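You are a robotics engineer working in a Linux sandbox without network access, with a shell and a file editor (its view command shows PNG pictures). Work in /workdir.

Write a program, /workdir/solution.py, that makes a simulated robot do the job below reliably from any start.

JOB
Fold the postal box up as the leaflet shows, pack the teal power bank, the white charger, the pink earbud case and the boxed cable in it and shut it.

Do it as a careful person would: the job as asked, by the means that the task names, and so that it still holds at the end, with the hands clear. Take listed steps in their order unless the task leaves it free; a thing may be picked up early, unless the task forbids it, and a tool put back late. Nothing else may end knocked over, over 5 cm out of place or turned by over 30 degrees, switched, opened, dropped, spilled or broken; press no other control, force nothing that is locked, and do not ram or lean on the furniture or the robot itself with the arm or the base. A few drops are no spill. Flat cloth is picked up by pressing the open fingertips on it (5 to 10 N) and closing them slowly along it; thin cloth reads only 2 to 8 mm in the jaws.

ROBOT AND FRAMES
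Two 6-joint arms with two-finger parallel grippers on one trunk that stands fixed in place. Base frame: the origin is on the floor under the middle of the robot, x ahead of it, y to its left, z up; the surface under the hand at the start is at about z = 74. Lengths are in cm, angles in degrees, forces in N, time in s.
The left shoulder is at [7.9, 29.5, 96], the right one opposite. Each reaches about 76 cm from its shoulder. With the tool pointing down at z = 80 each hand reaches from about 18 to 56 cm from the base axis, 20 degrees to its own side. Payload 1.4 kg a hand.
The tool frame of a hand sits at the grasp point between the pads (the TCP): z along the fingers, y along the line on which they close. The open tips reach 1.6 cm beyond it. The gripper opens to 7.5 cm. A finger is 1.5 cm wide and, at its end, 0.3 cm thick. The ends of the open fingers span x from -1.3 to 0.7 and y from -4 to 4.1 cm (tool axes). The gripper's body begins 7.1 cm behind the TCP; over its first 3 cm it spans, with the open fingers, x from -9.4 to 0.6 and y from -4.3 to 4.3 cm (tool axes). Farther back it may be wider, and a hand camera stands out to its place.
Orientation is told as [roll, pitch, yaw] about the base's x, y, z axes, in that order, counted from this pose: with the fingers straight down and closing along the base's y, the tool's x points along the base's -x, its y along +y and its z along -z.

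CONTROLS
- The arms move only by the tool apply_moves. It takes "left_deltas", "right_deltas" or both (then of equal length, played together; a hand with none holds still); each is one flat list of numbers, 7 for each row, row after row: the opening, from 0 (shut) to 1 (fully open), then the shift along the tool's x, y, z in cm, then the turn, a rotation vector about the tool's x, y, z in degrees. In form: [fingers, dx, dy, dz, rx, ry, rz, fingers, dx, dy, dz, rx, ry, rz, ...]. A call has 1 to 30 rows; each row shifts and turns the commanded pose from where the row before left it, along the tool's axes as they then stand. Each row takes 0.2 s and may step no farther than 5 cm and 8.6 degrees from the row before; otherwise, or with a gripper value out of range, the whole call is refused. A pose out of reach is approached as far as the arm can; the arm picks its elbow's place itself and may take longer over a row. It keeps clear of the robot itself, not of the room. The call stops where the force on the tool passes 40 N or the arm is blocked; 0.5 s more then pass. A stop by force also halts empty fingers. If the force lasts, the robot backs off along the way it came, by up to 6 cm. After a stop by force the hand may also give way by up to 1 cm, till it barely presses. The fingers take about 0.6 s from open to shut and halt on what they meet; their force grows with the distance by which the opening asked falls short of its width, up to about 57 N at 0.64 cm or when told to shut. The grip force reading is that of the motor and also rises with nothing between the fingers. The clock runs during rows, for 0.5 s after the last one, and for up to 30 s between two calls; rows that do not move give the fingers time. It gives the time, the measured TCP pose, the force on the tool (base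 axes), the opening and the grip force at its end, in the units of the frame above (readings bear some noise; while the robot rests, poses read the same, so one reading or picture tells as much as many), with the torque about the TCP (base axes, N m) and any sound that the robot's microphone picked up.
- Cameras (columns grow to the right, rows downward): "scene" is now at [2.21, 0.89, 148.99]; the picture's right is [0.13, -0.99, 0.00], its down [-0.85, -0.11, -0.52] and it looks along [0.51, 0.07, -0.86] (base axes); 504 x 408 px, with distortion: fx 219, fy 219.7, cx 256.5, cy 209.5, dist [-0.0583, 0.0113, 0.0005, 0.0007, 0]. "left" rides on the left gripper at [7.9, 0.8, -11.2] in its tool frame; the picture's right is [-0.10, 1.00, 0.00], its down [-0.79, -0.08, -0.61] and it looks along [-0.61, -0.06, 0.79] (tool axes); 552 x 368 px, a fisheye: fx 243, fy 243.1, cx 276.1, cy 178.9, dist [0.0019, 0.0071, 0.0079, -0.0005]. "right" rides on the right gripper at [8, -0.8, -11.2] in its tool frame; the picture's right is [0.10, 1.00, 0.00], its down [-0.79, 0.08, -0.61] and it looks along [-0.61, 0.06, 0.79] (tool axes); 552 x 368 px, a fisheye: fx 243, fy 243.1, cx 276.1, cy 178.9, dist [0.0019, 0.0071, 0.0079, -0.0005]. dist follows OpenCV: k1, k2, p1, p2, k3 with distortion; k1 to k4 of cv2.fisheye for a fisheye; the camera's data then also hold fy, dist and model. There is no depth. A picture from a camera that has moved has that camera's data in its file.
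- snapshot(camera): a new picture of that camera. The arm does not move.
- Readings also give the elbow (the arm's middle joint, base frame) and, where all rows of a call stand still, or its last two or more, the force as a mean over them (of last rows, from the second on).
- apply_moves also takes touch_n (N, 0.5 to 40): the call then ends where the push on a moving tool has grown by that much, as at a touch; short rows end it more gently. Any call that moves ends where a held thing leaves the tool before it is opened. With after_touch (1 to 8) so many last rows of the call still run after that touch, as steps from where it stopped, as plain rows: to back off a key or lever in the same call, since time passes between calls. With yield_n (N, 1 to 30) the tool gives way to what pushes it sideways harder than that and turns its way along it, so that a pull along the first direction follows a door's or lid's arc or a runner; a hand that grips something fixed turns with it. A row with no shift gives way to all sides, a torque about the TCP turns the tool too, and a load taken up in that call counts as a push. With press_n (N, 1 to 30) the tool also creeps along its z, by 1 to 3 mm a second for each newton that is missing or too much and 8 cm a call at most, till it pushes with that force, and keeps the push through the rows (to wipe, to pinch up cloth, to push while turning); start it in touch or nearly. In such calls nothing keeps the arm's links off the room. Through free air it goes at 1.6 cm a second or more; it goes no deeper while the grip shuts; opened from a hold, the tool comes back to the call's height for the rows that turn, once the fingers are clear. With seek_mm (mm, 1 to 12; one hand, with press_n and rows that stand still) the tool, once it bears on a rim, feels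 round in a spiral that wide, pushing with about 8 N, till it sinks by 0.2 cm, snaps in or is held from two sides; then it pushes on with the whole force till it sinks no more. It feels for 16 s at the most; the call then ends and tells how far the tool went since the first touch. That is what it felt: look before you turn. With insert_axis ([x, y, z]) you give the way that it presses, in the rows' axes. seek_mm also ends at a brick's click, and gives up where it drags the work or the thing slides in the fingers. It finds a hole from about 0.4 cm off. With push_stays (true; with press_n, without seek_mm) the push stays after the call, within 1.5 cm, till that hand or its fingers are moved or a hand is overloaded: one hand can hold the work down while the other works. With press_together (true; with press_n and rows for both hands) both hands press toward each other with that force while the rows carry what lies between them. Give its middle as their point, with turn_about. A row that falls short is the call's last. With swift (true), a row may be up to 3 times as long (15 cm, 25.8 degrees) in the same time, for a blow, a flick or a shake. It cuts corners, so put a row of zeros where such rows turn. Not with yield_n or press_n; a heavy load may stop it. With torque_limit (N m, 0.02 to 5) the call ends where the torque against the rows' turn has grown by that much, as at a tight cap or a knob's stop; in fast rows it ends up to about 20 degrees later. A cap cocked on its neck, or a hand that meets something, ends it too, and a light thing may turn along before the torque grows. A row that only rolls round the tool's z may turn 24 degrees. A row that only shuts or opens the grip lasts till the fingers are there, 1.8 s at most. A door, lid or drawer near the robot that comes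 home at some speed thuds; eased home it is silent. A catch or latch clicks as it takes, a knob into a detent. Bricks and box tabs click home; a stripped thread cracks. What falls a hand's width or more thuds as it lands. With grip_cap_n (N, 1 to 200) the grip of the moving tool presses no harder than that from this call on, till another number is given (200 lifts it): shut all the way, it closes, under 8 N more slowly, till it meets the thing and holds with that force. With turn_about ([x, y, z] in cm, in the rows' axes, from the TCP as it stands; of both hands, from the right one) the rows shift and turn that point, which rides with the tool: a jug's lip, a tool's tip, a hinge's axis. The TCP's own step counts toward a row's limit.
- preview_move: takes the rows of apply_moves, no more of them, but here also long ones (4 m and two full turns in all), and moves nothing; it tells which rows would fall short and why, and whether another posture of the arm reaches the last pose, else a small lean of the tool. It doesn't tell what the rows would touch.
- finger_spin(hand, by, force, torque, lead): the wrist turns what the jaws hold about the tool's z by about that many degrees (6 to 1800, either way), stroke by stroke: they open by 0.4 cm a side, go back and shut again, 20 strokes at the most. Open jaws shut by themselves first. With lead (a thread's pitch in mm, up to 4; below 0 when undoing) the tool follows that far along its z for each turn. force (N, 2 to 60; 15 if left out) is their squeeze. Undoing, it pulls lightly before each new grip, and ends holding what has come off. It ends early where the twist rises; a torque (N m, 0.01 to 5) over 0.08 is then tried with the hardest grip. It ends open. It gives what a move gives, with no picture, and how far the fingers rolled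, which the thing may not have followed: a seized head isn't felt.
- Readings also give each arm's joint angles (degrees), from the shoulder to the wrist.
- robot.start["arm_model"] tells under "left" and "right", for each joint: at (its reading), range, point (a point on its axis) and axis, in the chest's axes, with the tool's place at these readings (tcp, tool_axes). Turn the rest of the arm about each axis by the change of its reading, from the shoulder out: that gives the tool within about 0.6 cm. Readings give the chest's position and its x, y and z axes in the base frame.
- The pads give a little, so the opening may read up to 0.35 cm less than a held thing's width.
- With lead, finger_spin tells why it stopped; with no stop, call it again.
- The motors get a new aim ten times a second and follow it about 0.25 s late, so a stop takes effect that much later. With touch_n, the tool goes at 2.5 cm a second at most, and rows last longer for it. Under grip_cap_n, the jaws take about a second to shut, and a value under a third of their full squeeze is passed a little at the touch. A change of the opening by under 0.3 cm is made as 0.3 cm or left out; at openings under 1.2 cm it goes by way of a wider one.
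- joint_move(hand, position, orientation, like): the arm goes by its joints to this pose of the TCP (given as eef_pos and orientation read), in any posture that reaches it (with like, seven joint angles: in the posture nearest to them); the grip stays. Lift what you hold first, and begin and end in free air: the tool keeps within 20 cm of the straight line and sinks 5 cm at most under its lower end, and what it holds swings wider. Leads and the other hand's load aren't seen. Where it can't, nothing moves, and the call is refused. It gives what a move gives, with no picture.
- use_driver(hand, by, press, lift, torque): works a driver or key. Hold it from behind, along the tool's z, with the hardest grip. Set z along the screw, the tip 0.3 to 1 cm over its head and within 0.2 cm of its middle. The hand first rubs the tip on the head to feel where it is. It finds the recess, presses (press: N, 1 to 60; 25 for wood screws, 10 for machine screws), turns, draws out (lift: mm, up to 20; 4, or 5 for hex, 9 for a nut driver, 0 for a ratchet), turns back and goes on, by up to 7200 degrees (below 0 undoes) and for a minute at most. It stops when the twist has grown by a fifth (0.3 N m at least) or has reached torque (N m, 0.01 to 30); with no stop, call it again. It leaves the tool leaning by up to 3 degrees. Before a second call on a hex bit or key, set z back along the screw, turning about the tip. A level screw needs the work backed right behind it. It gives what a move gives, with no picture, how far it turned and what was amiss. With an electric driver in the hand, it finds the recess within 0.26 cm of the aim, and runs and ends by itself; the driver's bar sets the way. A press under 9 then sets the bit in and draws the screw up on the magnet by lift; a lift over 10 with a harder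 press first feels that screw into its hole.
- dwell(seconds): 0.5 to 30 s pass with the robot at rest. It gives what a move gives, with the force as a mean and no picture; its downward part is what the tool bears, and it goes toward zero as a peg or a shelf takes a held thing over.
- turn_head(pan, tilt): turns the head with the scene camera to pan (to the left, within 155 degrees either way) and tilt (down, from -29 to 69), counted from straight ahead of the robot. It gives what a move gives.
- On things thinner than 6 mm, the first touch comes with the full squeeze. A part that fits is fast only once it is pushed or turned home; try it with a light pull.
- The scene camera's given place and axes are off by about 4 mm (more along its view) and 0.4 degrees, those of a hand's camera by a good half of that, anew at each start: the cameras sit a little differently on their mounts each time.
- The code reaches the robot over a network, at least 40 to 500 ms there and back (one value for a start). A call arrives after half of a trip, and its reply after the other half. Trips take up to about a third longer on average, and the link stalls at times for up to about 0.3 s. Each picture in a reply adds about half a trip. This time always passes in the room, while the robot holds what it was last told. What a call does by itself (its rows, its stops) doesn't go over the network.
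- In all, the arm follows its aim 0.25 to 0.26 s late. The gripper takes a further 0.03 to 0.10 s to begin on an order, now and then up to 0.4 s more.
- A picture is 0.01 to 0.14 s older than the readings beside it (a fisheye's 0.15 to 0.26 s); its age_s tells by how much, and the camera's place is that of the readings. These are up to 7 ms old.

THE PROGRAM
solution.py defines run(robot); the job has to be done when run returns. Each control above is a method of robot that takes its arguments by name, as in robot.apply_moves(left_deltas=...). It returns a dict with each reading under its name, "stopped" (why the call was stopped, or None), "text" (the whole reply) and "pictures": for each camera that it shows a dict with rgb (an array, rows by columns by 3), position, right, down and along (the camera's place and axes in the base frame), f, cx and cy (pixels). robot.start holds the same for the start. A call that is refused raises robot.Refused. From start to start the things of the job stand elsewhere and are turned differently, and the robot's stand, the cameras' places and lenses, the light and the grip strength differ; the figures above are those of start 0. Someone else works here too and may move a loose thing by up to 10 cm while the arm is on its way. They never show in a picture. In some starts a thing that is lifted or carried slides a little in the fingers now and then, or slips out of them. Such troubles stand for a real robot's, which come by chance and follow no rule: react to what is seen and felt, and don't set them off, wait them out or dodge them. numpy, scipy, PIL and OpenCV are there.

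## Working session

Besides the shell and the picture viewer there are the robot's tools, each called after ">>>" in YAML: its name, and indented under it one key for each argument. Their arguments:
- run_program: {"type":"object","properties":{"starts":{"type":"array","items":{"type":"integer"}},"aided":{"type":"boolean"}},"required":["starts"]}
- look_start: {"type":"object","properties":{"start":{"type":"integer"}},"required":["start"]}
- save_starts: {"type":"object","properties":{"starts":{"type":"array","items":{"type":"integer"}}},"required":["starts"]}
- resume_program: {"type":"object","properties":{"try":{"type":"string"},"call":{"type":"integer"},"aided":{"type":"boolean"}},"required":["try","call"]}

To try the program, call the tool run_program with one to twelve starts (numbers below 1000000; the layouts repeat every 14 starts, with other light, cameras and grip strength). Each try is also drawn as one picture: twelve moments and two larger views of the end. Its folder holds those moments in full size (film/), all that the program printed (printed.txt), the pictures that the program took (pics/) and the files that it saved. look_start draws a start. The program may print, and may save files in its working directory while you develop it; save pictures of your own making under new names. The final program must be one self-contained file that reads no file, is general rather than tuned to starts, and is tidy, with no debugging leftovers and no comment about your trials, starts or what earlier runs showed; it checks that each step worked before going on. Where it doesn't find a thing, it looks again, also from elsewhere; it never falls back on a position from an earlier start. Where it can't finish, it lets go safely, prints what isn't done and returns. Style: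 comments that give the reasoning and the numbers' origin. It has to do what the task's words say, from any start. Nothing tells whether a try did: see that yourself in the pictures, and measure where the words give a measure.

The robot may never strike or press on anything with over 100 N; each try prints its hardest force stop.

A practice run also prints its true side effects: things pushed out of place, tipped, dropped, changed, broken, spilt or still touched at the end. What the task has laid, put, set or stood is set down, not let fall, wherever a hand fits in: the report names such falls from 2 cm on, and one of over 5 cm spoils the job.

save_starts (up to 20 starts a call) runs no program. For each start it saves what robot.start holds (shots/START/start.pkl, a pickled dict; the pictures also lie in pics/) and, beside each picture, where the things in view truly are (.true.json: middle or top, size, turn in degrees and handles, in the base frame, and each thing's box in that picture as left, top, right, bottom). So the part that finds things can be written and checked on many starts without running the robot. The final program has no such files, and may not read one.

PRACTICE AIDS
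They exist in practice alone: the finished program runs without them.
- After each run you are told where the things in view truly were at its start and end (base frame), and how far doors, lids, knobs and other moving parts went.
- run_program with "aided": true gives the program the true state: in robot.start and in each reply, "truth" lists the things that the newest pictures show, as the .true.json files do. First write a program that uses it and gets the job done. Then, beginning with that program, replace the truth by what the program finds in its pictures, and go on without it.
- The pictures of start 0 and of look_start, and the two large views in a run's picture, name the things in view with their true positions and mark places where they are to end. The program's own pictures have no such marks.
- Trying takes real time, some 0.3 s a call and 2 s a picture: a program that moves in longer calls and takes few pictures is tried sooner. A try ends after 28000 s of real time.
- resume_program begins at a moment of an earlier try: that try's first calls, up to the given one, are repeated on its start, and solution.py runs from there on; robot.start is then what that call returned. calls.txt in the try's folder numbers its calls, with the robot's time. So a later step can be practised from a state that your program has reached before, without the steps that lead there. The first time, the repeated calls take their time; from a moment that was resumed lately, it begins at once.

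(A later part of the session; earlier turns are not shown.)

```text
truly, parts that move: postal box front wall turns from 90 (shut) to 0 (open) degrees: -0 at the start, -0 to 0.5 on the way, 0.2 at the end; postal box right front ear turns from 90 (shut) to 0 (open) degrees: -0 at the start, -0.9 to 0.3 on the way, -0.9 at the end; postal box wall top turns from 90 (shut) to 0 (open) degrees: -0 at the start, -0.1 to -0 on the way, -0.1 at the end; postal box inner wall turns from 90 (shut) to 0 (open) degrees: 0 at the start, 0 to 0 on the way, -0 at the end; postal box right side turns from 90 (shut) to 0 (open) degrees: 0 at the start, 0 to 134.7 on the way, 77.5 at the end; postal box left front ear turns from 90 (shut) to 0 (open) degrees: -0 at the start, -0.5 to 0.4 on the way, -0.4 at the end; postal box left side turns from 90 (shut) to 0 (open) degrees: 0 at the start, 0 to 134.2 on the way, 76 at the end; postal box right back ear turns from 90 (shut) to 0 (open) degrees: 0 at the start, -0.9 to 0.3 on the way, -0.9 at the end

[fs@7] 15/17 33/33 37/38 74/72 78/77 
[ns@161] 8/9 16/15 STOP bear  1 (right hand): force 40 N  32/32 38/39 72/73 78/78 
[nfe@337] 
[bring@337] p Setback: the near front ear is out of reach

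[nfe@360] 
[bring@360] Setback: the near front ear is out of reach

[nfe@374] 
[bring@374] Setback: the near front ear is out of reach
END 378 0,-0,0,0?,0?,0?

start 3: the program ran to its end; ended at 456 s after 411 calls; force stops 0; side effects: none; picture: runs/101_start3/film.png
truly, at the start (base frame, cm): postal box middle [48.0, -6.6, 74.1], turned -178.0 degrees; teal power bank middle [50.2, 21.2, 75.7], turned 24.0 degrees; postal box inside top [48.0, -6.8, 74.3], turned -178.0 degrees; white charger middle [57.5, 24.5, 75.7], turned 24.0 degrees; pink earbud case middle [64.3, 27.4, 75.7], turned 24.0 degrees; boxed cable middle [71.6, 30.6, 75.6], turned 24.0 degrees; postal box right side middle [36.5, -7.0, 74.1], turned to 0.0 degrees (shut 90.0, open 0.0); postal box right front ear middle [36.1, 4.2, 74.1], turned to -0.0 degrees (shut 90.0, open 0.0); postal box right back ear middle [36.8, -18.0, 74.1], turned to 0.0 degrees (shut 90.0, open 0.0); postal box front wall middle [47.7, 4.4, 74.1], turned to -0.0 degrees (shut 90.0, open 0.0); postal box wall top middle [47.6, 7.2, 74.1], turned to -0.0 degrees (shut 90.0, open 0.0); postal box inner wall middle [47.5, 9.9, 74.1], turned to 0.0 degrees (shut 90.0, open 0.0); postal box back wall middle [48.4, -17.7, 74.1], turned to -0.0 degrees (shut 90.0, open 0.0); postal box right lid wing middle [38.1, -28.9, 74.1], turned to 0.0 degrees (shut 90.0, open 0.0); work tray middle [61.2, 25.6, 74.3], turned 24.0 degrees; postal box lid middle [48.7, -28.3, 74.1], turned to 0.0 degrees (shut 90.0, open 0.0)
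truly, at the end (base frame, cm): postal box middle [38.1, -19.4, 74.2], turned -174.0 degrees; teal power bank middle [50.2, 21.2, 75.7], turned 24.0 degrees; postal box inside top [38.1, -19.6, 74.3], turned -174.0 degrees; white charger middle [57.5, 24.5, 75.7], turned 24.0 degrees; pink earbud case middle [64.3, 27.4, 75.7], turned 24.0 degrees; boxed cable middle [71.6, 30.6, 75.6], turned 24.0 degrees; postal box right side middle [28.5, -20.4, 76.5], turned to 77.2 degrees (shut 90.0, open 0.0); postal box right back ear middle [29.6, -31.4, 76.5], turned to -0.6 degrees (shut 90.0, open 0.0); postal box back wall middle [39.2, -30.4, 74.2], turned to -0.1 degrees (shut 90.0, open 0.0); postal box left side middle [47.9, -18.4, 76.5], turned to 73.6 degrees (shut 90.0, open 0.0); postal box left back ear middle [49.0, -29.3, 76.5], turned to -0.1 degrees (shut 90.0, open 0.0); postal box front wall middle [36.9, -8.4, 74.2], turned to 0.2 degrees (shut 90.0, open 0.0); postal box right front ear middle [27.3, -9.2, 76.5], turned to -0.6 degrees (shut 90.0, open 0.0); postal box lid middle [40.3, -40.9, 74.1], turned to 0.1 degrees (shut 90.0, open 0.0); postal box wall top middle [36.6, -5.7, 74.2], turned to -0.0 degrees (shut 90.0, open 0.0); postal box left front ear middle [46.7, -7.2, 76.5], turned to -0.0 degrees (shut 90.0, open 0.0)
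truly, parts that move: postal box right side turns from 90 (shut) to 0 (open) degrees: 0 at the start, 0 to 137.1 on the way, 77.2 at the end; postal box right front ear turns from 90 (shut) to 0 (open) degrees: -0 at the start, -5.2 to 0.3 on the way, -0.6 at the end; postal box right back ear turns from 90 (shut) to 0 (open) degrees: 0 at the start, -5.2 to 0.2 on the way, -0.6 at the end; postal box front wall turns from 90 (shut) to 0 (open) degrees: -0 at the start, -0 to 0.3 on the way, 0.2 at the end; postal box wall top turns from 90 (shut) to 0 (open) degrees: -0 at the start, -0 to -0 on the way, -0 at the end; postal box inner wall turns from 90 (shut) to 0 (open) degrees: 0 at the start, 0 to 0 on the way, -0 at the end; postal box back wall turns from 90 (shut) to 0 (open) degrees: -0 at the start, -0.2 to 0.3 on the way, -0.1 at the end; postal box right lid wing turns from 90 (shut) to 0 (open) degrees: 0 at the start, 0 to 0 on the way, 0 at the end

[fs@7] 9/7 20/20 33/33 39/39 72/71 75/74 
[ns@187] 14/10 20/14 23/19 36/35 75/76 77/80 
[nfe@370] 
[bring@370] p Setback: the near front ear is out of reach

[nfe@393] 
[bring@393] Setback: the near front ear is out of reach

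[nfe@407] 
[bring@407] Setback: the near front ear is out of reach
END 411 0,-0,0,0?,0?,0?

start 4: the program ran to its end; ended at 482 s after 318 calls; force stops 0; side effects: none; picture: runs/101_start4/film.png
truly, at the start (base frame, cm): postal box middle [44.1, -13.5, 74.1], turned 174.0 degrees; teal power bank middle [61.0, 15.6, 75.7], turned 169.0 degrees; postal box inside top [44.1, -13.7, 74.3], turned 174.0 degrees; white charger middle [53.1, 17.0, 75.7], turned 169.0 degrees; pink earbud case middle [45.9, 18.5, 75.7], turned 169.0 degrees; boxed cable middle [38.0, 20.1, 75.6], turned 169.0 degrees; postal box right side middle [32.6, -12.3, 74.1], turned to 0.0 degrees (shut 90.0, open 0.0); postal box right front ear middle [33.8, -1.1, 74.1], turned to -0.0 degrees (shut 90.0, open 0.0); postal box right back ear middle [31.5, -23.3, 74.1], turned to 0.0 degrees (shut 90.0, open 0.0); postal box front wall middle [45.3, -2.5, 74.1], turned to -0.0 degrees (shut 90.0, open 0.0); postal box wall top middle [45.5, 0.2, 74.1], turned to -0.0 degrees (shut 90.0, open 0.0); work tray middle [49.5, 18.2, 74.3], turned 169.0 degrees; postal box inner wall middle [45.8, 2.9, 74.1], turned to 0.0 degrees (shut 90.0, open 0.0); postal box back wall middle [42.9, -24.6, 74.1], turned to -0.0 degrees (shut 90.0, open 0.0); postal box left side middle [55.6, -14.7, 74.1], turned to 0.0 degrees (shut 90.0, open 0.0); postal box left front ear middle [56.8, -3.6, 74.1], turned to -0.0 degrees (shut 90.0, open 0.0)
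truly, at the end (base frame, cm): postal box middle [38.0, -19.4, 74.1], turned -175.0 degrees; teal power bank middle [61.0, 15.6, 75.7], turned 169.0 degrees; postal box inside top [38.0, -19.5, 74.3], turned -175.0 degrees; white charger middle [53.1, 17.0, 75.7], turned 169.0 degrees; pink earbud case middle [45.9, 18.5, 75.7], turned 169.0 degrees; boxed cable middle [38.0, 20.1, 75.6], turned 169.0 degrees; postal box right side middle [28.3, -20.3, 76.5], turned to 76.8 degrees (shut 90.0, open 0.0); postal box back wall middle [39.0, -30.4, 74.2], turned to 0.0 degrees (shut 90.0, open 0.0); postal box right back ear middle [29.3, -31.2, 76.5], turned to -0.9 degrees (shut 90.0, open 0.0); postal box left side middle [47.5, -18.5, 76.5], turned to 79.0 degrees (shut 90.0, open 0.0); postal box left back ear middle [48.6, -29.4, 76.5], turned to -1.2 degrees (shut 90.0, open 0.0); postal box front wall middle [36.9, -8.3, 74.2], turned to 0.2 degrees (shut 90.0, open 0.0); postal box right front ear middle [27.2, -9.1, 76.5], turned to -0.9 degrees (shut 90.0, open 0.0); postal box wall top middle [36.7, -5.6, 74.2], turned to -0.0 degrees (shut 90.0, open 0.0); postal box lid middle [40.0, -40.9, 74.2], turned to -0.1 degrees (shut 90.0, open 0.0); postal box left front ear middle [46.5, -7.3, 76.5], turned to -1.1 degrees (shut 90.0, open 0.0)
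truly, parts that move: postal box right side turns from 90 (shut) to 0 (open) degrees: 0 at the start, 0 to 136.4 on the way, 76.8 at the end; postal box right front ear turns from 90 (shut) to 0 (open) degrees: -0 at the start, -3.6 to 0.2 on the way, -0.9 at the end; postal box right back ear turns from 90 (shut) to 0 (open) degrees: 0 at the start, -3.6 to 1.3 on the way, -0.9 at the end; postal box front wall turns from 90 (shut) to 0 (open) degrees: -0 at the start, -0 to 0.3 on the way, 0.2 at the end; postal box wall top turns from 90 (shut) to 0 (open) degrees: -0 at the start, -0 to -0 on the way, -0 at the end; postal box inner wall turns from 90 (shut) to 0 (open) degrees: 0 at the start, 0 to 0 on the way, -0 at the end; postal box back wall turns from 90 (shut) to 0 (open) degrees: -0 at the start, -0.1 to 0.3 on the way, 0 at the end; postal box left side turns from 90 (shut) to 0 (open) degrees: 0 at the start, 0 to 135.1 on the way, 79 at the end

[fs@7] 12/9 22/25 39/42 76/77 78/80 
[ns@159] 13/11 38/39 74/76 77/79 
[nfe@277] 
[bring@277] p Setback: the near front ear is out of reach

[nfe@300] 
[bring@300] Setback: the near front ear is out of reach

[nfe@314] 
[bring@314] Setback: the near front ear is out of reach
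END 318 0,0,-0,0?,0?,0?

start 5: the program ran to its end; ended at 635 s after 505 calls; force stops 0; side effects: none; picture: runs/101_start5/film.png
truly, at the start (base frame, cm): postal box middle [49.1, -19.5, 74.1], turned 158.0 degrees; teal power bank middle [57.5, 8.3, 75.7], turned 148.0 degrees; postal box inside top [49.1, -19.7, 74.3], turned 158.0 degrees; white charger middle [50.6, 12.5, 75.7], turned 148.0 degrees; pink earbud case middle [44.4, 16.5, 75.7], turned 148.0 degrees; boxed cable middle [37.6, 20.8, 75.6], turned 148.0 degrees; postal box right side middle [38.4, -15.2, 74.1], turned to 0.0 degrees (shut 90.0, open 0.0); postal box right front ear middle [42.6, -4.8, 74.1], turned to -0.0 degrees (shut 90.0, open 0.0); postal box right back ear middle [34.3, -25.4, 74.1], turned to 0.0 degrees (shut 90.0, open 0.0); postal box front wall middle [53.3, -9.3, 74.1], turned to -0.0 degrees (shut 90.0, open 0.0); postal box wall top middle [54.3, -6.7, 74.1], turned to -0.0 degrees (shut 90.0, open 0.0); work tray middle [47.7, 14.9, 74.3], turned 148.0 degrees; postal box inner wall middle [55.3, -4.2, 74.1], turned to 0.0 degrees (shut 90.0, open 0.0); postal box back wall middle [45.0, -29.8, 74.1], turned to -0.0 degrees (shut 90.0, open 0.0); postal box right lid wing middle [31.2, -36.0, 74.1], turned to 0.0 degrees (shut 90.0, open 0.0); postal box left side middle [59.9, -23.9, 74.1], turned to 0.0 degrees (shut 90.0, open 0.0)
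truly, at the end (base frame, cm): postal box middle [38.2, -19.6, 74.2], turned -174.0 degrees; teal power bank middle [57.5, 8.3, 75.7], turned 148.0 degrees; postal box inside top [38.2, -19.7, 74.3], turned -174.0 degrees; white charger middle [50.6, 12.5, 75.7], turned 148.0 degrees; pink earbud case middle [44.4, 16.5, 75.7], turned 148.0 degrees; boxed cable middle [37.6, 20.8, 75.6], turned 148.0 degrees; postal box right side middle [28.6, -20.5, 76.5], turned to 78.4 degrees (shut 90.0, open 0.0); postal box back wall middle [39.3, -30.6, 74.2], turned to -0.2 degrees (shut 90.0, open 0.0); postal box right back ear middle [29.7, -31.5, 76.5], turned to -1.2 degrees (shut 90.0, open 0.0); postal box left side middle [47.8, -18.6, 76.5], turned to 77.0 degrees (shut 90.0, open 0.0); postal box left back ear middle [49.0, -29.5, 76.5], turned to -1.1 degrees (shut 90.0, open 0.0); postal box front wall middle [37.1, -8.5, 74.2], turned to 0.6 degrees (shut 90.0, open 0.0); postal box right front ear middle [27.4, -9.4, 76.5], turned to -1.2 degrees (shut 90.0, open 0.0); postal box wall top middle [36.8, -5.8, 74.2], turned to -0.1 degrees (shut 90.0, open 0.0); postal box lid middle [40.4, -41.1, 74.1], turned to 0.2 degrees (shut 90.0, open 0.0); postal box left front ear middle [46.7, -7.4, 76.5], turned to -1.0 degrees (shut 90.0, open 0.0)
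truly, parts that move: postal box right side turns from 90 (shut) to 0 (open) degrees: 0 at the start, 0 to 135.8 on the way, 78.4 at the end; postal box right front ear turns from 90 (shut) to 0 (open) degrees: -0 at the start, -2.7 to 0.3 on the way, -1.2 at the end; postal box right back ear turns from 90 (shut) to 0 (open) degrees: 0 at the start, -2.7 to 0.3 on the way, -1.2 at the end; postal box front wall turns from 90 (shut) to 0 (open) degrees: -0 at the start, -0 to 0.6 on the way, 0.6 at the end; postal box wall top turns from 90 (shut) to 0 (open) degrees: -0 at the start, -0.1 to -0 on the way, -0.1 at the end; postal box inner wall turns from 90 (shut) to 0 (open) degrees: 0 at the start, -0.1 to 0 on the way, -0.1 at the end; postal box back wall turns from 90 (shut) to 0 (open) degrees: -0 at the start, -0.7 to 0.3 on the way, -0.2 at the end; postal box right lid wing turns from 90 (shut) to 0 (open) degrees: 0 at the start, 0 to 0.2 on the way, 0.1 at the end

[fs@7] 4/5 7/9 10/11 20/20 33/34 69/70 75/76 77/78 
[ns@249] 5/3 7/5 8/6 19/20 31/34 47/48 76/74 80/78 
[nfe@464] 
[bring@464] p Setback: the near front ear is out of reach

[nfe@487] 
[bring@487] Setback: the near front ear is out of reach

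[nfe@501] 
[bring@501] Setback: the near front ear is out of reach
END 505 1,-0,0,0?,0?,0?

start 6: the program ran to its end; ended at 596 s after 442 calls; force stops 1, the hardest at 42 N; side effects: none; picture: runs/101_start6/film.png
truly, at the start (base frame, cm): postal box middle [45.8, -15.0, 74.1], turned -178.0 degrees; teal power bank middle [52.9, 14.8, 75.7], turned 5.0 degrees; postal box inside top [45.8, -15.2, 74.3], turned -178.0 degrees; white charger middle [60.8, 15.6, 75.7], turned 5.0 degrees; pink earbud case middle [68.2, 16.1, 75.7], turned 5.0 degrees; boxed cable middle [76.2, 16.8, 75.6], turned 5.0 degrees; postal box right side middle [34.2, -15.5, 74.1], turned to 0.0 degrees (shut 90.0, open 0.0); postal box right front ear middle [33.8, -4.3, 74.1], turned to -0.0 degrees (shut 90.0, open 0.0); postal box right back ear middle [34.7, -26.5, 74.1], turned to 0.0 degrees (shut 90.0, open 0.0); postal box front wall middle [45.4, -4.0, 74.1], turned to -0.0 degrees (shut 90.0, open 0.0); postal box wall top middle [45.2, -1.2, 74.1], turned to -0.0 degrees (shut 90.0, open 0.0); postal box inner wall middle [45.1, 1.5, 74.1], turned to 0.0 degrees (shut 90.0, open 0.0); postal box back wall middle [46.2, -26.1, 74.1], turned to -0.0 degrees (shut 90.0, open 0.0); postal box right lid wing middle [36.1, -37.4, 74.1], turned to 0.0 degrees (shut 90.0, open 0.0); postal box left side middle [57.3, -14.6, 74.1], turned to 0.0 degrees (shut 90.0, open 0.0); postal box left front ear middle [56.9, -3.4, 74.1], turned to -0.0 degrees (shut 90.0, open 0.0)
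truly, at the end (base frame, cm): postal box middle [38.9, -19.2, 74.2], turned -173.0 degrees; teal power bank middle [52.9, 14.8, 75.7], turned 5.0 degrees; postal box inside top [39.0, -19.3, 74.3], turned -173.0 degrees; white charger middle [60.8, 15.6, 75.7], turned 5.0 degrees; pink earbud case middle [68.2, 16.1, 75.7], turned 5.0 degrees; boxed cable middle [76.2, 16.8, 75.6], turned 5.0 degrees; postal box right side middle [29.1, -20.4, 76.5], turned to 72.8 degrees (shut 90.0, open 0.0); postal box back wall middle [40.3, -30.2, 74.2], turned to -0.1 degrees (shut 90.0, open 0.0); postal box right back ear middle [30.5, -31.3, 76.4], turned to -0.4 degrees (shut 90.0, open 0.0); postal box left side middle [48.5, -18.0, 76.5], turned to 77.2 degrees (shut 90.0, open 0.0); postal box left back ear middle [49.9, -28.9, 76.5], turned to -0.2 degrees (shut 90.0, open 0.0); postal box front wall middle [37.6, -8.2, 74.2], turned to 0.2 degrees (shut 90.0, open 0.0); postal box right front ear middle [27.7, -9.2, 76.4], turned to -0.4 degrees (shut 90.0, open 0.0); postal box lid middle [41.6, -40.6, 74.1], turned to 0.0 degrees (shut 90.0, open 0.0); postal box wall top middle [37.2, -5.5, 74.2], turned to -0.1 degrees (shut 90.0, open 0.0); postal box left front ear middle [47.2, -6.8, 76.5], turned to -0.2 degrees (shut 90.0, open 0.0)
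truly, parts that move: postal box right side turns from 90 (shut) to 0 (open) degrees: 0 at the start, 0 to 134.4 on the way, 72.8 at the end; postal box right front ear turns from 90 (shut) to 0 (open) degrees: -0 at the start, -0.5 to -0 on the way, -0.4 at the end; postal box right back ear turns from 90 (shut) to 0 (open) degrees: 0 at the start, -0.4 to 1.3 on the way, -0.4 at the end; postal box front wall turns from 90 (shut) to 0 (open) degrees: -0 at the start, -0 to 1 on the way, 0.2 at the end; postal box wall top turns from 90 (shut) to 0 (open) degrees: -0 at the start, -0.1 to -0 on the way, -0.1 at the end; postal box inner wall turns from 90 (shut) to 0 (open) degrees: 0 at the start, -0.1 to 0 on the way, -0.1 at the end; postal box back wall turns from 90 (shut) to 0 (open) degrees: -0 at the start, -0.1 to 0.2 on the way, -0.1 at the end; postal box right lid wing turns from 90 (shut) to 0 (open) degrees: 0 at the start, 0 to 0 on the way, 0 at the end

[fs@7] 5/4 12/11 25/26 37/37 STOP bear  1 (right hand): force 42 N  62/63 79/78 
[ns@180] 5/3 5/4 5/4 7/6 11/9 36/36 72/73 73/74 
[nfe@401] 
[bring@401] p Setback: the near front ear is out of reach

[nfe@424] 
[bring@424] Setback: the near front ear is out of reach

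[nfe@438] 
[bring@438] Setback: the near front ear is out of reach
END 442 0,-0,0,0?,0?,0?

start 7: the program crashed; ended at 6 s after 4 calls; force stops 0; side effects: none; picture: runs/101_start7/film.png
truly, at the start (base frame, cm): postal box middle [44.7, -15.3, 74.1], turned 162.0 degrees; teal power bank middle [32.6, 18.9, 75.7], turned 9.0 degrees; postal box inside top [44.6, -15.4, 74.3], turned 162.0 degrees; white charger middle [40.5, 20.3, 75.7], turned 9.0 degrees; pink earbud case middle [47.8, 21.4, 75.7], turned 9.0 degrees; boxed cable middle [55.7, 22.7, 75.6], turned 9.0 degrees; postal box right side middle [33.7, -11.6, 74.1], turned to 0.0 degrees (shut 90.0, open 0.0); postal box right front ear middle [37.2, -1.0, 74.1], turned to -0.0 degrees (shut 90.0, open 0.0); postal box right back ear middle [30.3, -22.1, 74.1], turned to 0.0 degrees (shut 90.0, open 0.0); postal box front wall middle [48.2, -4.8, 74.1], turned to -0.0 degrees (shut 90.0, open 0.0); postal box back wall middle [41.2, -25.8, 74.1], turned to -0.0 degrees (shut 90.0, open 0.0); postal box wall top middle [49.0, -2.2, 74.1], turned to -0.0 degrees (shut 90.0, open 0.0); postal box right lid wing middle [27.8, -32.8, 74.1], turned to 0.0 degrees (shut 90.0, open 0.0); postal box inner wall middle [49.9, 0.4, 74.1], turned to 0.0 degrees (shut 90.0, open 0.0); postal box lid middle [37.9, -35.8, 74.1], turned to 0.0 degrees (shut 90.0, open 0.0); postal box left side middle [55.7, -18.9, 74.1], turned to 0.0 degrees (shut 90.0, open 0.0)
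truly, at the end (base frame, cm): postal box middle [44.7, -15.3, 74.1], turned 162.0 degrees; teal power bank middle [32.6, 18.9, 75.7], turned 9.0 degrees; postal box inside top [44.6, -15.4, 74.3], turned 162.0 degrees; white charger middle [40.5, 20.3, 75.7], turned 9.0 degrees; pink earbud case middle [47.8, 21.4, 75.7], turned 9.0 degrees; boxed cable middle [55.7, 22.7, 75.6], turned 9.0 degrees; postal box right lid wing middle [27.8, -32.8, 74.1], turned to 0.0 degrees (shut 90.0, open 0.0); postal box lid flap middle [34.7, -45.4, 74.1], turned to 0.0 degrees (shut 90.0, open 0.0); postal box lid middle [37.9, -35.8, 74.1], turned to 0.0 degrees (shut 90.0, open 0.0); postal box right back ear middle [30.3, -22.1, 74.1], turned to 0.0 degrees (shut 90.0, open 0.0); postal box back wall middle [41.2, -25.8, 74.1], turned to -0.0 degrees (shut 90.0, open 0.0); postal box left lid wing middle [47.8, -39.4, 74.1], turned to 0.0 degrees (shut 90.0, open 0.0); work tray middle [44.3, 20.4, 74.3], turned 9.0 degrees; postal box left back ear middle [52.2, -29.4, 74.1], turned to 0.0 degrees (shut 90.0, open 0.0); postal box right side middle [33.7, -11.6, 74.1], turned to 0.0 degrees (shut 90.0, open 0.0)
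truly, parts that move: postal box right side turns from 90 (shut) to 0 (open) degrees: 0 at the start, 0 to 0 on the way, 0 at the end; postal box right front ear turns from 90 (shut) to 0 (open) degrees: -0 at the start, -0 to -0 on the way, -0 at the end; postal box right back ear turns from 90 (shut) to 0 (open) degrees: 0 at the start, 0 to 0 on the way, 0 at the end; postal box front wall turns from 90 (shut) to 0 (open) degrees: -0 at the start, -0 to -0 on the way, -0 at the end; postal box back wall turns from 90 (shut) to 0 (open) degrees: -0 at the start, -0 to -0 on the way, -0 at the end; postal box wall top turns from 90 (shut) to 0 (open) degrees: -0 at the start, -0 to -0 on the way, -0 at the end; postal box right lid wing turns from 90 (shut) to 0 (open) degrees: 0 at the start, 0 to 0 on the way, 0 at the end; postal box inner wall turns from 90 (shut) to 0 (open) degrees: 0 at the start, 0 to 0 on the way, 0 at the end
Traceback (most recent call last):
  File "solution.py", line 1779, in run
    job.survey()  #U
    ~~~~~~~~~~^^
  File "solution.py", line 991, in survey
    seen('scene', view, fit, guess, {})  #D
    ~~~~^^^^^^^^^^^^^^^^^^^^^^^^^^^^^^^
  File "solution.py", line 1843, in seen
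    fresh = {n: TRUTH[tname(n)]['now'] for n in PANELS if tname(n) in TRUTH and TRUTH[tname(n)]['call'] >= now - 1}
                                                                                ^^^^^^^^^^^^^^^^^^^^^^^^^^^^^^^^^^
TypeError: '>=' not supported between instances of 'function' and 'int'

start 8: the program ran to its end; ended at 470 s after 392 calls; force stops 0; side effects: none; picture: runs/101_start8/film.png
truly, at the start (base frame, cm): postal box middle [37.4, -21.5, 74.1], turned 167.0 degrees; teal power bank middle [68.8, 14.3, 75.7], turned -170.0 degrees; postal box inside top [37.3, -21.7, 74.3], turned 167.0 degrees; white charger middle [60.9, 12.8, 75.7], turned -170.0 degrees; pink earbud case middle [53.6, 11.7, 75.7], turned -170.0 degrees; boxed cable middle [45.7, 10.3, 75.6], turned -170.0 degrees; postal box right side middle [26.1, -19.0, 74.1], turned to 0.0 degrees (shut 90.0, open 0.0); postal box front wall middle [39.8, -10.7, 74.1], turned to -0.0 degrees (shut 90.0, open 0.0); postal box wall top middle [40.4, -8.1, 74.1], turned to -0.0 degrees (shut 90.0, open 0.0); postal box right front ear middle [28.6, -8.0, 74.1], turned to -0.0 degrees (shut 90.0, open 0.0); postal box back wall middle [35.0, -32.4, 74.1], turned to -0.0 degrees (shut 90.0, open 0.0); postal box left side middle [48.7, -24.1, 74.1], turned to 0.0 degrees (shut 90.0, open 0.0); postal box right back ear middle [23.7, -29.8, 74.1], turned to 0.0 degrees (shut 90.0, open 0.0); postal box inner wall middle [41.0, -5.4, 74.1], turned to -0.0 degrees (shut 90.0, open 0.0); postal box left front ear middle [51.1, -13.1, 74.1], turned to -0.0 degrees (shut 90.0, open 0.0); postal box left back ear middle [46.2, -34.8, 74.1], turned to 0.0 degrees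 (shut 90.0, open 0.0)
truly, at the end (base frame, cm): postal box middle [38.1, -19.4, 74.2], turned -174.0 degrees; teal power bank middle [68.8, 14.3, 75.7], turned -170.0 degrees; postal box inside top [38.1, -19.6, 74.3], turned -174.0 degrees; white charger middle [60.9, 12.8, 75.7], turned -170.0 degrees; pink earbud case middle [53.6, 11.7, 75.7], turned -170.0 degrees; boxed cable middle [45.7, 10.3, 75.6], turned -170.0 degrees; postal box right side middle [28.5, -20.3, 76.5], turned to 77.3 degrees (shut 90.0, open 0.0); postal box back wall middle [39.2, -30.4, 74.2], turned to -0.2 degrees (shut 90.0, open 0.0); postal box right back ear middle [29.5, -31.3, 76.5], turned to -0.2 degrees (shut 90.0, open 0.0); postal box left side middle [47.8, -18.5, 76.5], turned to 77.1 degrees (shut 90.0, open 0.0); postal box left back ear middle [48.9, -29.4, 76.5], turned to -0.8 degrees (shut 90.0, open 0.0); postal box front wall middle [37.0, -8.4, 74.2], turned to 0.3 degrees (shut 90.0, open 0.0); postal box right front ear middle [27.4, -9.1, 76.5], turned to -0.2 degrees (shut 90.0, open 0.0); postal box lid middle [40.2, -40.9, 74.1], turned to 0.2 degrees (shut 90.0, open 0.0); postal box wall top middle [36.8, -5.6, 74.2], turned to -0.0 degrees (shut 90.0, open 0.0); postal box left front ear middle [46.7, -7.3, 76.5], turned to -0.8 degrees (shut 90.0, open 0.0)
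truly, parts that move: postal box right side turns from 90 (shut) to 0 (open) degrees: 0 at the start, 0 to 134.1 on the way, 77.3 at the end; postal box front wall turns from 90 (shut) to 0 (open) degrees: -0 at the start, -0 to 0.3 on the way, 0.3 at the end; postal box wall top turns from 90 (shut) to 0 (open) degrees: -0 at the start, -0 to -0 on the way, -0 at the end; postal box right front ear turns from 90 (shut) to 0 (open) degrees: -0 at the start, -0.2 to 0.3 on the way, -0.2 at the end; postal box back wall turns from 90 (shut) to 0 (open) degrees: -0 at the start, -0.5 to 0.3 on the way, -0.2 at the end; postal box left side turns from 90 (shut) to 0 (open) degrees: 0 at the start, 0 to 134.7 on the way, 77.1 at the end; postal box right back ear turns from 90 (shut) to 0 (open) degrees: 0 at the start, -0.2 to 0.2 on the way, -0.2 at the end; postal box inner wall turns from 90 (shut) to 0 (open) degrees: -0 at the start, -0 to -0 on the way, -0 at the end

[fs@7] 3/4 11/12 27/29 38/41 76/75 79/78 
[ns@179] 11/10 11/12 23/24 35/38 72/71 78/77 
[nfe@351] 
[bring@351] p Setback: the near front ear is out of reach

[nfe@374] 
[bring@374] Setback: the near front ear is out of reach

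[nfe@388] 
[bring@388] Setback: the near front ear is out of reach
END 392 0,-0,0,0?,0?,0?

start 10: the program ran to its end; ended at 250 s after 208 calls; force stops 0; side effects: return box left side is still touched; picture: runs/101_start10/film.png
truly, at the start (base frame, cm): postal box middle [50.4, -7.2, 74.1], turned -177.0 degrees; teal power bank middle [38.3, 33.2, 75.7], turned -29.0 degrees; postal box inside top [50.4, -7.4, 74.3], turned -177.0 degrees; white charger middle [45.3, 29.4, 75.7], turned -29.0 degrees; pink earbud case middle [51.8, 25.8, 75.7], turned -29.0 degrees; boxed cable middle [58.8, 22.0, 75.6], turned -29.0 degrees; postal box right side middle [38.9, -7.9, 74.1], turned to 0.0 degrees (shut 90.0, open 0.0); work tray middle [48.4, 27.2, 74.3], turned -29.0 degrees; postal box right front ear middle [38.3, 3.4, 74.1], turned to -0.0 degrees (shut 90.0, open 0.0); postal box right back ear middle [39.5, -18.9, 74.1], turned to 0.0 degrees (shut 90.0, open 0.0); postal box inner wall middle [49.5, 9.3, 74.1], turned to 0.0 degrees (shut 90.0, open 0.0); postal box wall top middle [49.7, 6.6, 74.1], turned to -0.0 degrees (shut 90.0, open 0.0); postal box front wall middle [49.8, 3.8, 74.1], turned to -0.0 degrees (shut 90.0, open 0.0); postal box back wall middle [51.0, -18.3, 74.1], turned to -0.0 degrees (shut 90.0, open 0.0); postal box right lid wing middle [41.1, -29.7, 74.1], turned to 0.0 degrees (shut 90.0, open 0.0); postal box lid middle [51.6, -28.8, 74.1], turned to 0.0 degrees (shut 90.0, open 0.0)
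truly, at the end (base frame, cm): postal box middle [14.4, -14.9, 9.7], turned -50.0 degrees; teal power bank middle [38.3, 33.2, 75.7], turned -29.0 degrees; postal box inside top [14.3, -14.9, 9.6], turned -50.0 degrees; white charger middle [45.3, 29.4, 75.7], turned -29.0 degrees; pink earbud case middle [51.8, 25.8, 75.7], turned -29.0 degrees; boxed cable middle [58.8, 22.0, 75.6], turned -29.0 degrees; work tray middle [48.4, 27.2, 74.3], turned -29.0 degrees
truly, parts that move: postal box right side turns from 90 (shut) to 0 (open) degrees: 0 at the start, 0 to 0.3 on the way, 0.2 at the end; postal box right front ear turns from 90 (shut) to 0 (open) degrees: -0 at the start, -0 to 0.2 on the way, 0.1 at the end; postal box right back ear turns from 90 (shut) to 0 (open) degrees: 0 at the start, 0 to 0.2 on the way, 0.2 at the end; postal box inner wall turns from 90 (shut) to 0 (open) degrees: 0 at the start, 0 to 0 on the way, -0 at the end; postal box wall top turns from 90 (shut) to 0 (open) degrees: -0 at the start, -0 to -0 on the way, -0 at the end; postal box front wall turns from 90 (shut) to 0 (open) degrees: -0 at the start, -0 to 0.4 on the way, 0.1 at the end; postal box back wall turns from 90 (shut) to 0 (open) degrees: -0 at the start, -0 to 0.3 on the way, 0 at the end; postal box right lid wing turns from 90 (shut) to 0 (open) degrees: 0 at the start, 0 to 0 on the way, 0 at the end

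[fs@7] 9/10 23/23 37/38 77/76 78/78 
[ns@167] <v14 0.27 33.1> Setback: the box does not look as it should
<v15 0.18 61.6> Setback: the box is not to be seen
<v16 0.12 61.5> Setback: the box is not to be seen
END 208 0?,0?,-0?,0?,0?,0?

start 11: the program ran to its end; ended at 431 s after 394 calls; force stops 0; side effects: none; picture: runs/101_start11/film.png
truly, at the start (base frame, cm): postal box middle [52.5, -20.7, 74.1], turned 173.0 degrees; teal power bank middle [68.8, 9.2, 75.7], turned 178.0 degrees; postal box inside top [52.4, -20.8, 74.3], turned 173.0 degrees; white charger middle [60.8, 9.4, 75.7], turned 178.0 degrees; pink earbud case middle [53.5, 9.8, 75.7], turned 178.0 degrees; boxed cable middle [45.5, 10.1, 75.6], turned 178.0 degrees; postal box right side middle [41.0, -19.2, 74.1], turned to 0.0 degrees (shut 90.0, open 0.0); postal box right front ear middle [42.5, -8.0, 74.1], turned to -0.0 degrees (shut 90.0, open 0.0); postal box right back ear middle [39.6, -30.1, 74.1], turned to 0.0 degrees (shut 90.0, open 0.0); postal box front wall middle [53.9, -9.7, 74.1], turned to -0.0 degrees (shut 90.0, open 0.0); postal box wall top middle [54.3, -7.0, 74.1], turned to -0.0 degrees (shut 90.0, open 0.0); postal box back wall middle [51.0, -31.6, 74.1], turned to -0.0 degrees (shut 90.0, open 0.0); postal box inner wall middle [54.6, -4.3, 74.1], turned to 0.0 degrees (shut 90.0, open 0.0); postal box right lid wing middle [39.1, -41.0, 74.1], turned to 0.0 degrees (shut 90.0, open 0.0); postal box left side middle [63.9, -22.2, 74.1], turned to 0.0 degrees (shut 90.0, open 0.0); postal box lid middle [49.6, -42.1, 74.1], turned to 0.0 degrees (shut 90.0, open 0.0)
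truly, at the end (base frame, cm): postal box middle [37.7, -19.2, 74.2], turned -175.0 degrees; teal power bank middle [68.8, 9.2, 75.7], turned 178.0 degrees; postal box inside top [37.7, -19.4, 74.3], turned -175.0 degrees; white charger middle [60.8, 9.4, 75.7], turned 178.0 degrees; pink earbud case middle [53.5, 9.8, 75.7], turned 178.0 degrees; boxed cable middle [45.5, 10.1, 75.6], turned 178.0 degrees; postal box right side middle [28.0, -20.1, 76.5], turned to 74.3 degrees (shut 90.0, open 0.0); postal box back wall middle [38.7, -30.2, 74.2], turned to -0.2 degrees (shut 90.0, open 0.0); postal box right back ear middle [28.9, -31.1, 76.5], turned to -1.0 degrees (shut 90.0, open 0.0); postal box left side middle [47.5, -18.3, 76.5], turned to 74.9 degrees (shut 90.0, open 0.0); postal box left back ear middle [48.5, -29.3, 76.5], turned to -1.2 degrees (shut 90.0, open 0.0); postal box front wall middle [36.7, -8.2, 74.2], turned to 0.3 degrees (shut 90.0, open 0.0); postal box right front ear middle [26.9, -8.9, 76.4], turned to -1.0 degrees (shut 90.0, open 0.0); postal box wall top middle [36.5, -5.4, 74.2], turned to -0.0 degrees (shut 90.0, open 0.0); postal box lid middle [39.7, -40.7, 74.1], turned to 0.1 degrees (shut 90.0, open 0.0); postal box left front ear middle [46.5, -7.1, 76.5], turned to -1.1 degrees (shut 90.0, open 0.0)
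truly, parts that move: postal box right side turns from 90 (shut) to 0 (open) degrees: 0 at the start, 0 to 136.3 on the way, 74.3 at the end; postal box right front ear turns from 90 (shut) to 0 (open) degrees: -0 at the start, -3 to 0.2 on the way, -1 at the end; postal box right back ear turns from 90 (shut) to 0 (open) degrees: 0 at the start, -3 to 0.2 on the way, -1 at the end; postal box front wall turns from 90 (shut) to 0 (open) degrees: -0 at the start, -0 to 0.4 on the way, 0.3 at the end; postal box wall top turns from 90 (shut) to 0 (open) degrees: -0 at the start, -0 to -0 on the way, -0 at the end; postal box back wall turns from 90 (shut) to 0 (open) degrees: -0 at the start, -0.4 to 0.2 on the way, -0.2 at the end; postal box inner wall turns from 90 (shut) to 0 (open) degrees: 0 at the start, 0 to 0 on the way, -0 at the end; postal box right lid wing turns from 90 (shut) to 0 (open) degrees: 0 at the start, 0 to 0.1 on the way, 0.1 at the end

[fs@7] 0/2 4/5 11/12 16/19 32/33 74/74 75/76 
[ns@235] 11/10 34/36 72/75 75/77 
[nfe@353] 
[bring@353] p Setback: the near front ear is out of reach

[nfe@376] 
[bring@376] Setback: the near front ear is out of reach

[nfe@390] 
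[bring@390] Setback: the near front ear is out of reach
END 394 0,-0,0,0?,0?,0?

start 12: the program ran to its end; ended at 793 s after 676 calls; force stops 0; side effects: none; picture: runs/101_start12/film.png
truly, at the start (base frame, cm): postal box middle [47.2, -18.1, 74.1], turned -168.0 degrees; teal power bank middle [64.5, 9.5, 75.7], turned 160.0 degrees; postal box inside top [47.2, -18.3, 74.3], turned -168.0 degrees; white charger middle [57.0, 12.1, 75.7], turned 160.0 degrees; pink earbud case middle [50.0, 14.7, 75.7], turned 160.0 degrees; boxed cable middle [42.5, 17.4, 75.6], turned 160.0 degrees; postal box right side middle [35.9, -20.5, 74.1], turned to 0.0 degrees (shut 90.0, open 0.0); postal box right front ear middle [33.6, -9.5, 74.1], turned to -0.0 degrees (shut 90.0, open 0.0); postal box right back ear middle [38.2, -31.3, 74.1], turned to 0.0 degrees (shut 90.0, open 0.0); postal box front wall middle [44.9, -7.3, 74.1], turned to -0.0 degrees (shut 90.0, open 0.0); postal box wall top middle [44.4, -4.6, 74.1], turned to -0.0 degrees (shut 90.0, open 0.0); postal box inner wall middle [43.8, -2.0, 74.1], turned to -0.0 degrees (shut 90.0, open 0.0); work tray middle [53.5, 13.9, 74.3], turned 160.0 degrees; postal box back wall middle [49.5, -29.0, 74.1], turned to -0.0 degrees (shut 90.0, open 0.0); postal box left side middle [58.5, -15.8, 74.1], turned to 0.0 degrees (shut 90.0, open 0.0); postal box left front ear middle [56.2, -4.8, 74.1], turned to -0.0 degrees (shut 90.0, open 0.0)
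truly, at the end (base frame, cm): postal box middle [37.1, -19.0, 74.2], turned -174.0 degrees; teal power bank middle [64.5, 9.5, 75.7], turned 160.0 degrees; postal box inside top [37.1, -19.2, 74.3], turned -174.0 degrees; white charger middle [57.0, 12.1, 75.7], turned 160.0 degrees; pink earbud case middle [50.0, 14.7, 75.7], turned 160.0 degrees; boxed cable middle [42.5, 17.4, 75.6], turned 160.0 degrees; postal box right side middle [27.5, -20.1, 76.5], turned to 77.8 degrees (shut 90.0, open 0.0); postal box right back ear middle [28.7, -31.0, 76.5], turned to -1.3 degrees (shut 90.0, open 0.0); postal box back wall middle [38.3, -30.0, 74.2], turned to -0.0 degrees (shut 90.0, open 0.0); postal box left side middle [46.9, -17.9, 76.5], turned to 73.3 degrees (shut 90.0, open 0.0); postal box left back ear middle [48.1, -28.9, 76.4], turned to 0.1 degrees (shut 90.0, open 0.0); postal box front wall middle [35.9, -8.0, 74.2], turned to 0.1 degrees (shut 90.0, open 0.0); postal box right front ear middle [26.2, -8.9, 76.5], turned to -1.3 degrees (shut 90.0, open 0.0); postal box wall top middle [35.6, -5.3, 74.2], turned to -0.0 degrees (shut 90.0, open 0.0); postal box lid middle [39.5, -40.5, 74.1], turned to 0.0 degrees (shut 90.0, open 0.0); postal box left front ear middle [45.7, -6.7, 76.4], turned to 0.0 degrees (shut 90.0, open 0.0)
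truly, parts that move: postal box right side turns from 90 (shut) to 0 (open) degrees: 0 at the start, 0 to 134.9 on the way, 77.8 at the end; postal box right front ear turns from 90 (shut) to 0 (open) degrees: -0 at the start, -1.3 to 0.4 on the way, -1.3 at the end; postal box right back ear turns from 90 (shut) to 0 (open) degrees: 0 at the start, -1.3 to 0.3 on the way, -1.3 at the end; postal box front wall turns from 90 (shut) to 0 (open) degrees: -0 at the start, -0 to 0.4 on the way, 0.1 at the end; postal box wall top turns from 90 (shut) to 0 (open) degrees: -0 at the start, -0 to -0 on the way, -0 at the end; postal box inner wall turns from 90 (shut) to 0 (open) degrees: -0 at the start, -0 to -0 on the way, -0 at the end; postal box back wall turns from 90 (shut) to 0 (open) degrees: -0 at the start, -0.1 to 0.2 on the way, -0 at the end; postal box left side turns from 90 (shut) to 0 (open) degrees: 0 at the start, 0 to 131 on the way, 73.3 at the end

[fs@7] <v5 0.89 2.1> 2/1 0/2 5/4 8/6 10/9 9/8 10/9 10/9 13/14 Setback: the far side does not stay bent

[fs@311] 25/26 43/44 74/73 76/74 
[ns@437] 4/3 5/5 7/7 15/14 23/28 53/56 75/76 78/78 
[nfe@649] 
[bring@649] p Setback: the near front ear is out of reach

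[nfe@672] 
[bring@672] Setback: the near front ear is out of reach
END 676 0,-0,0,0?,0?,0?
```

```bash
cd /workdir; for s in 10 6; do echo "--- $s"; grep -o '"edge": [0-9.]*' runs/101_start$s/states.txt | head -1; grep -A14 '== near side' runs/101_start$s/detail.txt | cut -c1-150; done; echo; head -32 runs/101_start12/detail.txt | cut -c1-150; grep 'near front ear' runs/101_start0/detail.txt; for s in 0 2 3 4 5 8 11 12; do grep -o '"edge": [0-9.]*' runs/101_start$s/states.txt | head -1; done | tr '\n' ' '
```

```text
--- 10
"edge": 31.5
== near side call 167
  v13 r c170 0.83 at 37.7,-15.4,10 err[ 0.1  0.6 -1.4] [-0.2  0.4 -3.3] [-0.1  0.1  0.1]
near side from 0.8 d1.0 z2.1 peak 1
   HEARD heard: thud
  v14 r c191 0.27 at 14.9,-38.4,10 err[ -11.   -33.1 -120.1] [ 0.4 39.7 -3.2] [-0.1  0.1  0.1]
SETBACK the box does not look as it should 191
  v15 s c199 0.18 at 87.5,-5.4,-13 err[  61.6   -0.1 -143.4]
SETBACK the box is not to be seen 199
  v16 s c207 0.12 at 87.4,-11.7,23 err[  61.5   -6.4 -107.3]
SETBACK the box is not to be seen 207
--- 6
"edge": 32.0
== near side call 180
  v15 r c183 0.86 at 39.1,-15.8,8 err[-0.3  0.8 -0.1] [-0.8  4.4  0.2] [-0.1 -0.1 -0.3]
near side from 2.3 d1.0 z0.1 peak 20
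  v16 r c205 0.85 at 39.4,-16.1,8 err[-0.4  0.6  0. ] [-1.1  4.8  0.2] [-0.1 -0.1 -0.1] near side 11/3
  v17 r c208 0.90 at 39.5,-15.8,8 err[-0.3  0.9 -0.1] [-0.7  4.2  0.2] [-0.1 -0.1 -0.1] near side 5/3
near side from 4.9 d1.0 z0.0 peak 16
  v18 r c229 0.87 at 39.8,-16.2,8 err[-0.3  0.6  0. ] [-1.   4.3  0.2] [-0.1 -0.  -0.1] near side 9/4
  v19 r c232 0.91 at 39.9,-15.9,8 err[-0.2  0.9 -0.1] [-0.7  4.1  0.2] [-0.1 -0.1 -0.1] near side 5/4
near side from 5.1 d1.0 z-0.1 peak 19
  v20 r c256 0.87 at 40.2,-16.3,8 err[-0.2  0.7  0.2] [-0.9  4.2  0.2] [-0.1 -0.  -0.1] near side 10/4
  v21 r c259 0.90 at 40.2,-16.0,8 err[-0.2  1.   0. ] [-0.6  4.1  0.2] [-0.1 -0.1 -0.1] near side 5/4
near side from 5.4 d1.0 z-0.0 peak 24
  v22 r c283 0.87 at 40.5,-16.5,8 err[-0.2  0.6  0.1] [-0.8  4.4  0.2] [-0.1 -0.  -0.2] near side 11/6
  v23 r c286 0.91 at 40.5,-16.1,8 err[-0.2  1.  -0. ] [-0.6  4.   0.2] [-0.1 -0.1 -0.2] near side 7/6
near side from 6.7 d1.0 z-0.2 peak 27

  v1 s c4 0.88 at 48.3,-18.1,12 err[ 1.1 -0.   0.1]
  v2 r c7 0.90 at 48.0,-17.9,12 err[0.8 0.2 0.1] [ 2.4 -3.2 -5.8] [ 0.1 -0.   0.3]
== far side call 7
  v3 r c10 0.86 at 47.9,-17.9,12 err[0.7 0.2 0.3] [ 2.1 -3.1 -5.8] [ 0.1 -0.   0.2]
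drag z0.1 [-8.9  2.9  0. ]
  v4 r c21 0.88 at 41.7,-15.9,13 err[ 0.8 -0.1 -0.6] [ 2.6 -2.7 -6. ] [ 0.  -0.   0.1]
far side from 0.0 d1.0 z0.1 peak 0
  v5 r c36 0.89 at 42.6,-15.3,14 err[ 2.1  0.7 -0.2] [ 1.5 -0.8 -5.8] [ 0.1 -0.1 -0.8] far side -3/1
  v6 r c39 0.91 at 41.7,-15.8,14 err[ 1.2  0.2 -0.3] [ 2.6 -3.1 -5.9] [ 0.1 -0.   0.2] far side 2/1
drag z0.0 [-2.7  0.8  0. ]
  v7 r c49 0.88 at 39.6,-15.4,14 err[ 0.9 -0.1  0.1] [ 2.7 -2.8 -5.9] [ 0.1 -0.   0.1]
far side from 0.0 d1.0 z0.2 peak 19
  v8 r c66 0.90 at 39.5,-15.2,14 err[0.8 0.1 0.2] [ 2.5 -2.8 -5.9] [ 0.1 -0.   0.1] far side -3/2
  v9 r c69 0.90 at 39.7,-15.3,14 err[ 1.  -0.   0.1] [ 2.5 -3.2 -5.9] [ 0.1 -0.   0.2] far side 0/2
far side from 0.2 d1.0 z0.1 peak 19
  v10 r c91 0.88 at 39.5,-15.2,14 err[0.9 0.2 0.3] [ 2.6 -3.2 -5.9] [ 0.1 -0.   0.1] far side 0/4
  v11 r c94 0.91 at 39.6,-15.4,14 err[ 1.  -0.   0.2] [ 2.6 -3.4 -5.9] [ 0.1 -0.   0.2] far side 5/4
far side from 4.8 d1.0 z0.1 peak 30
  v12 r c116 0.89 at 39.5,-15.3,14 err[0.8 0.1 0.2] [ 2.5 -3.3 -5.9] [ 0.1 -0.   0.1] far side 3/6
  v13 r c119 0.87 at 39.7,-15.4,14 err[ 1.  -0.   0.1] [ 2.6 -3.4 -5.9] [ 0.1 -0.   0.2] far side 8/6
far side from 7.6 d1.0 z0.0 peak 8
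  v14 r c139 0.86 at 39.2,-15.4,14 err[0.8 0.2 0.2] [ 2.5 -3.4 -5.9] [ 0.1 -0.   0.1] far side 6/9
  v15 r c142 0.87 at 39.3,-15.6,14 err[0.9 0.  0.1] [ 2.6 -3.4 -5.9] [ 0.1 -0.   0.3] far side 10/9
far side from 9.9 d2.2 z0.1 peak 68
  v16 r c180 0.91 at 39.4,-15.3,15 err[0.8 0.2 0.5] [ 2.5 -3.3 -5.9] [ 0.1 -0.   0.1] far side 4/8
  v17 r c183 0.87 at 39.5,-15.5,14 err[0.9 0.  0.5] [ 2.6 -3.4 -5.9] [ 0.1 -0.   0.3] far side 9/8
far side from 9.1 d2.2 z0.1 peak 69
  v18 r c221 0.87 at 39.4,-15.4,15 err[ 0.8  0.2 -0.3] [ 2.6 -3.4 -5.9] [ 0.1 -0.   0.2] far side 6/9
  v19 r c224 0.87 at 39.6,-15.5,15 err[ 1.   0.1 -0.3] [ 2.5 -3.4 -5.9] [ 0.1 -0.   0.3] far side 10/9
far side from 10.1 d2.2 z0.1 peak 76
  v20 r c262 0.89 at 39.6,-15.4,15 err[0.8 0.2 0. ] [ 2.6 -3.3 -6. ] [ 0.1 -0.   0.1] far side 5/9
  v21 r c265 0.87 at 39.7,-15.5,15 err[ 0.9  0.1 -0. ] [ 2.5 -3.3 -5.9] [ 0.1 -0.   0.2] far side 10/9
== near front ear call 351
near front ear 0 to 118 (1, -20) -999
SETBACK the near front ear is out of reach 363
== near front ear call 374
near front ear 0 to 118 (1, -20) -999
SETBACK the near front ear is out of reach 377
== near front ear call 388
near front ear 0 to 118 (1, -20) -999
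SETBACK the near front ear is out of reach 391
"edge": 21.5 "edge": 18.75 "edge": 26.5 "edge": 27.5 "edge": 22.5 "edge": 23.0 "edge": 27.0 "edge": 22.75 
```

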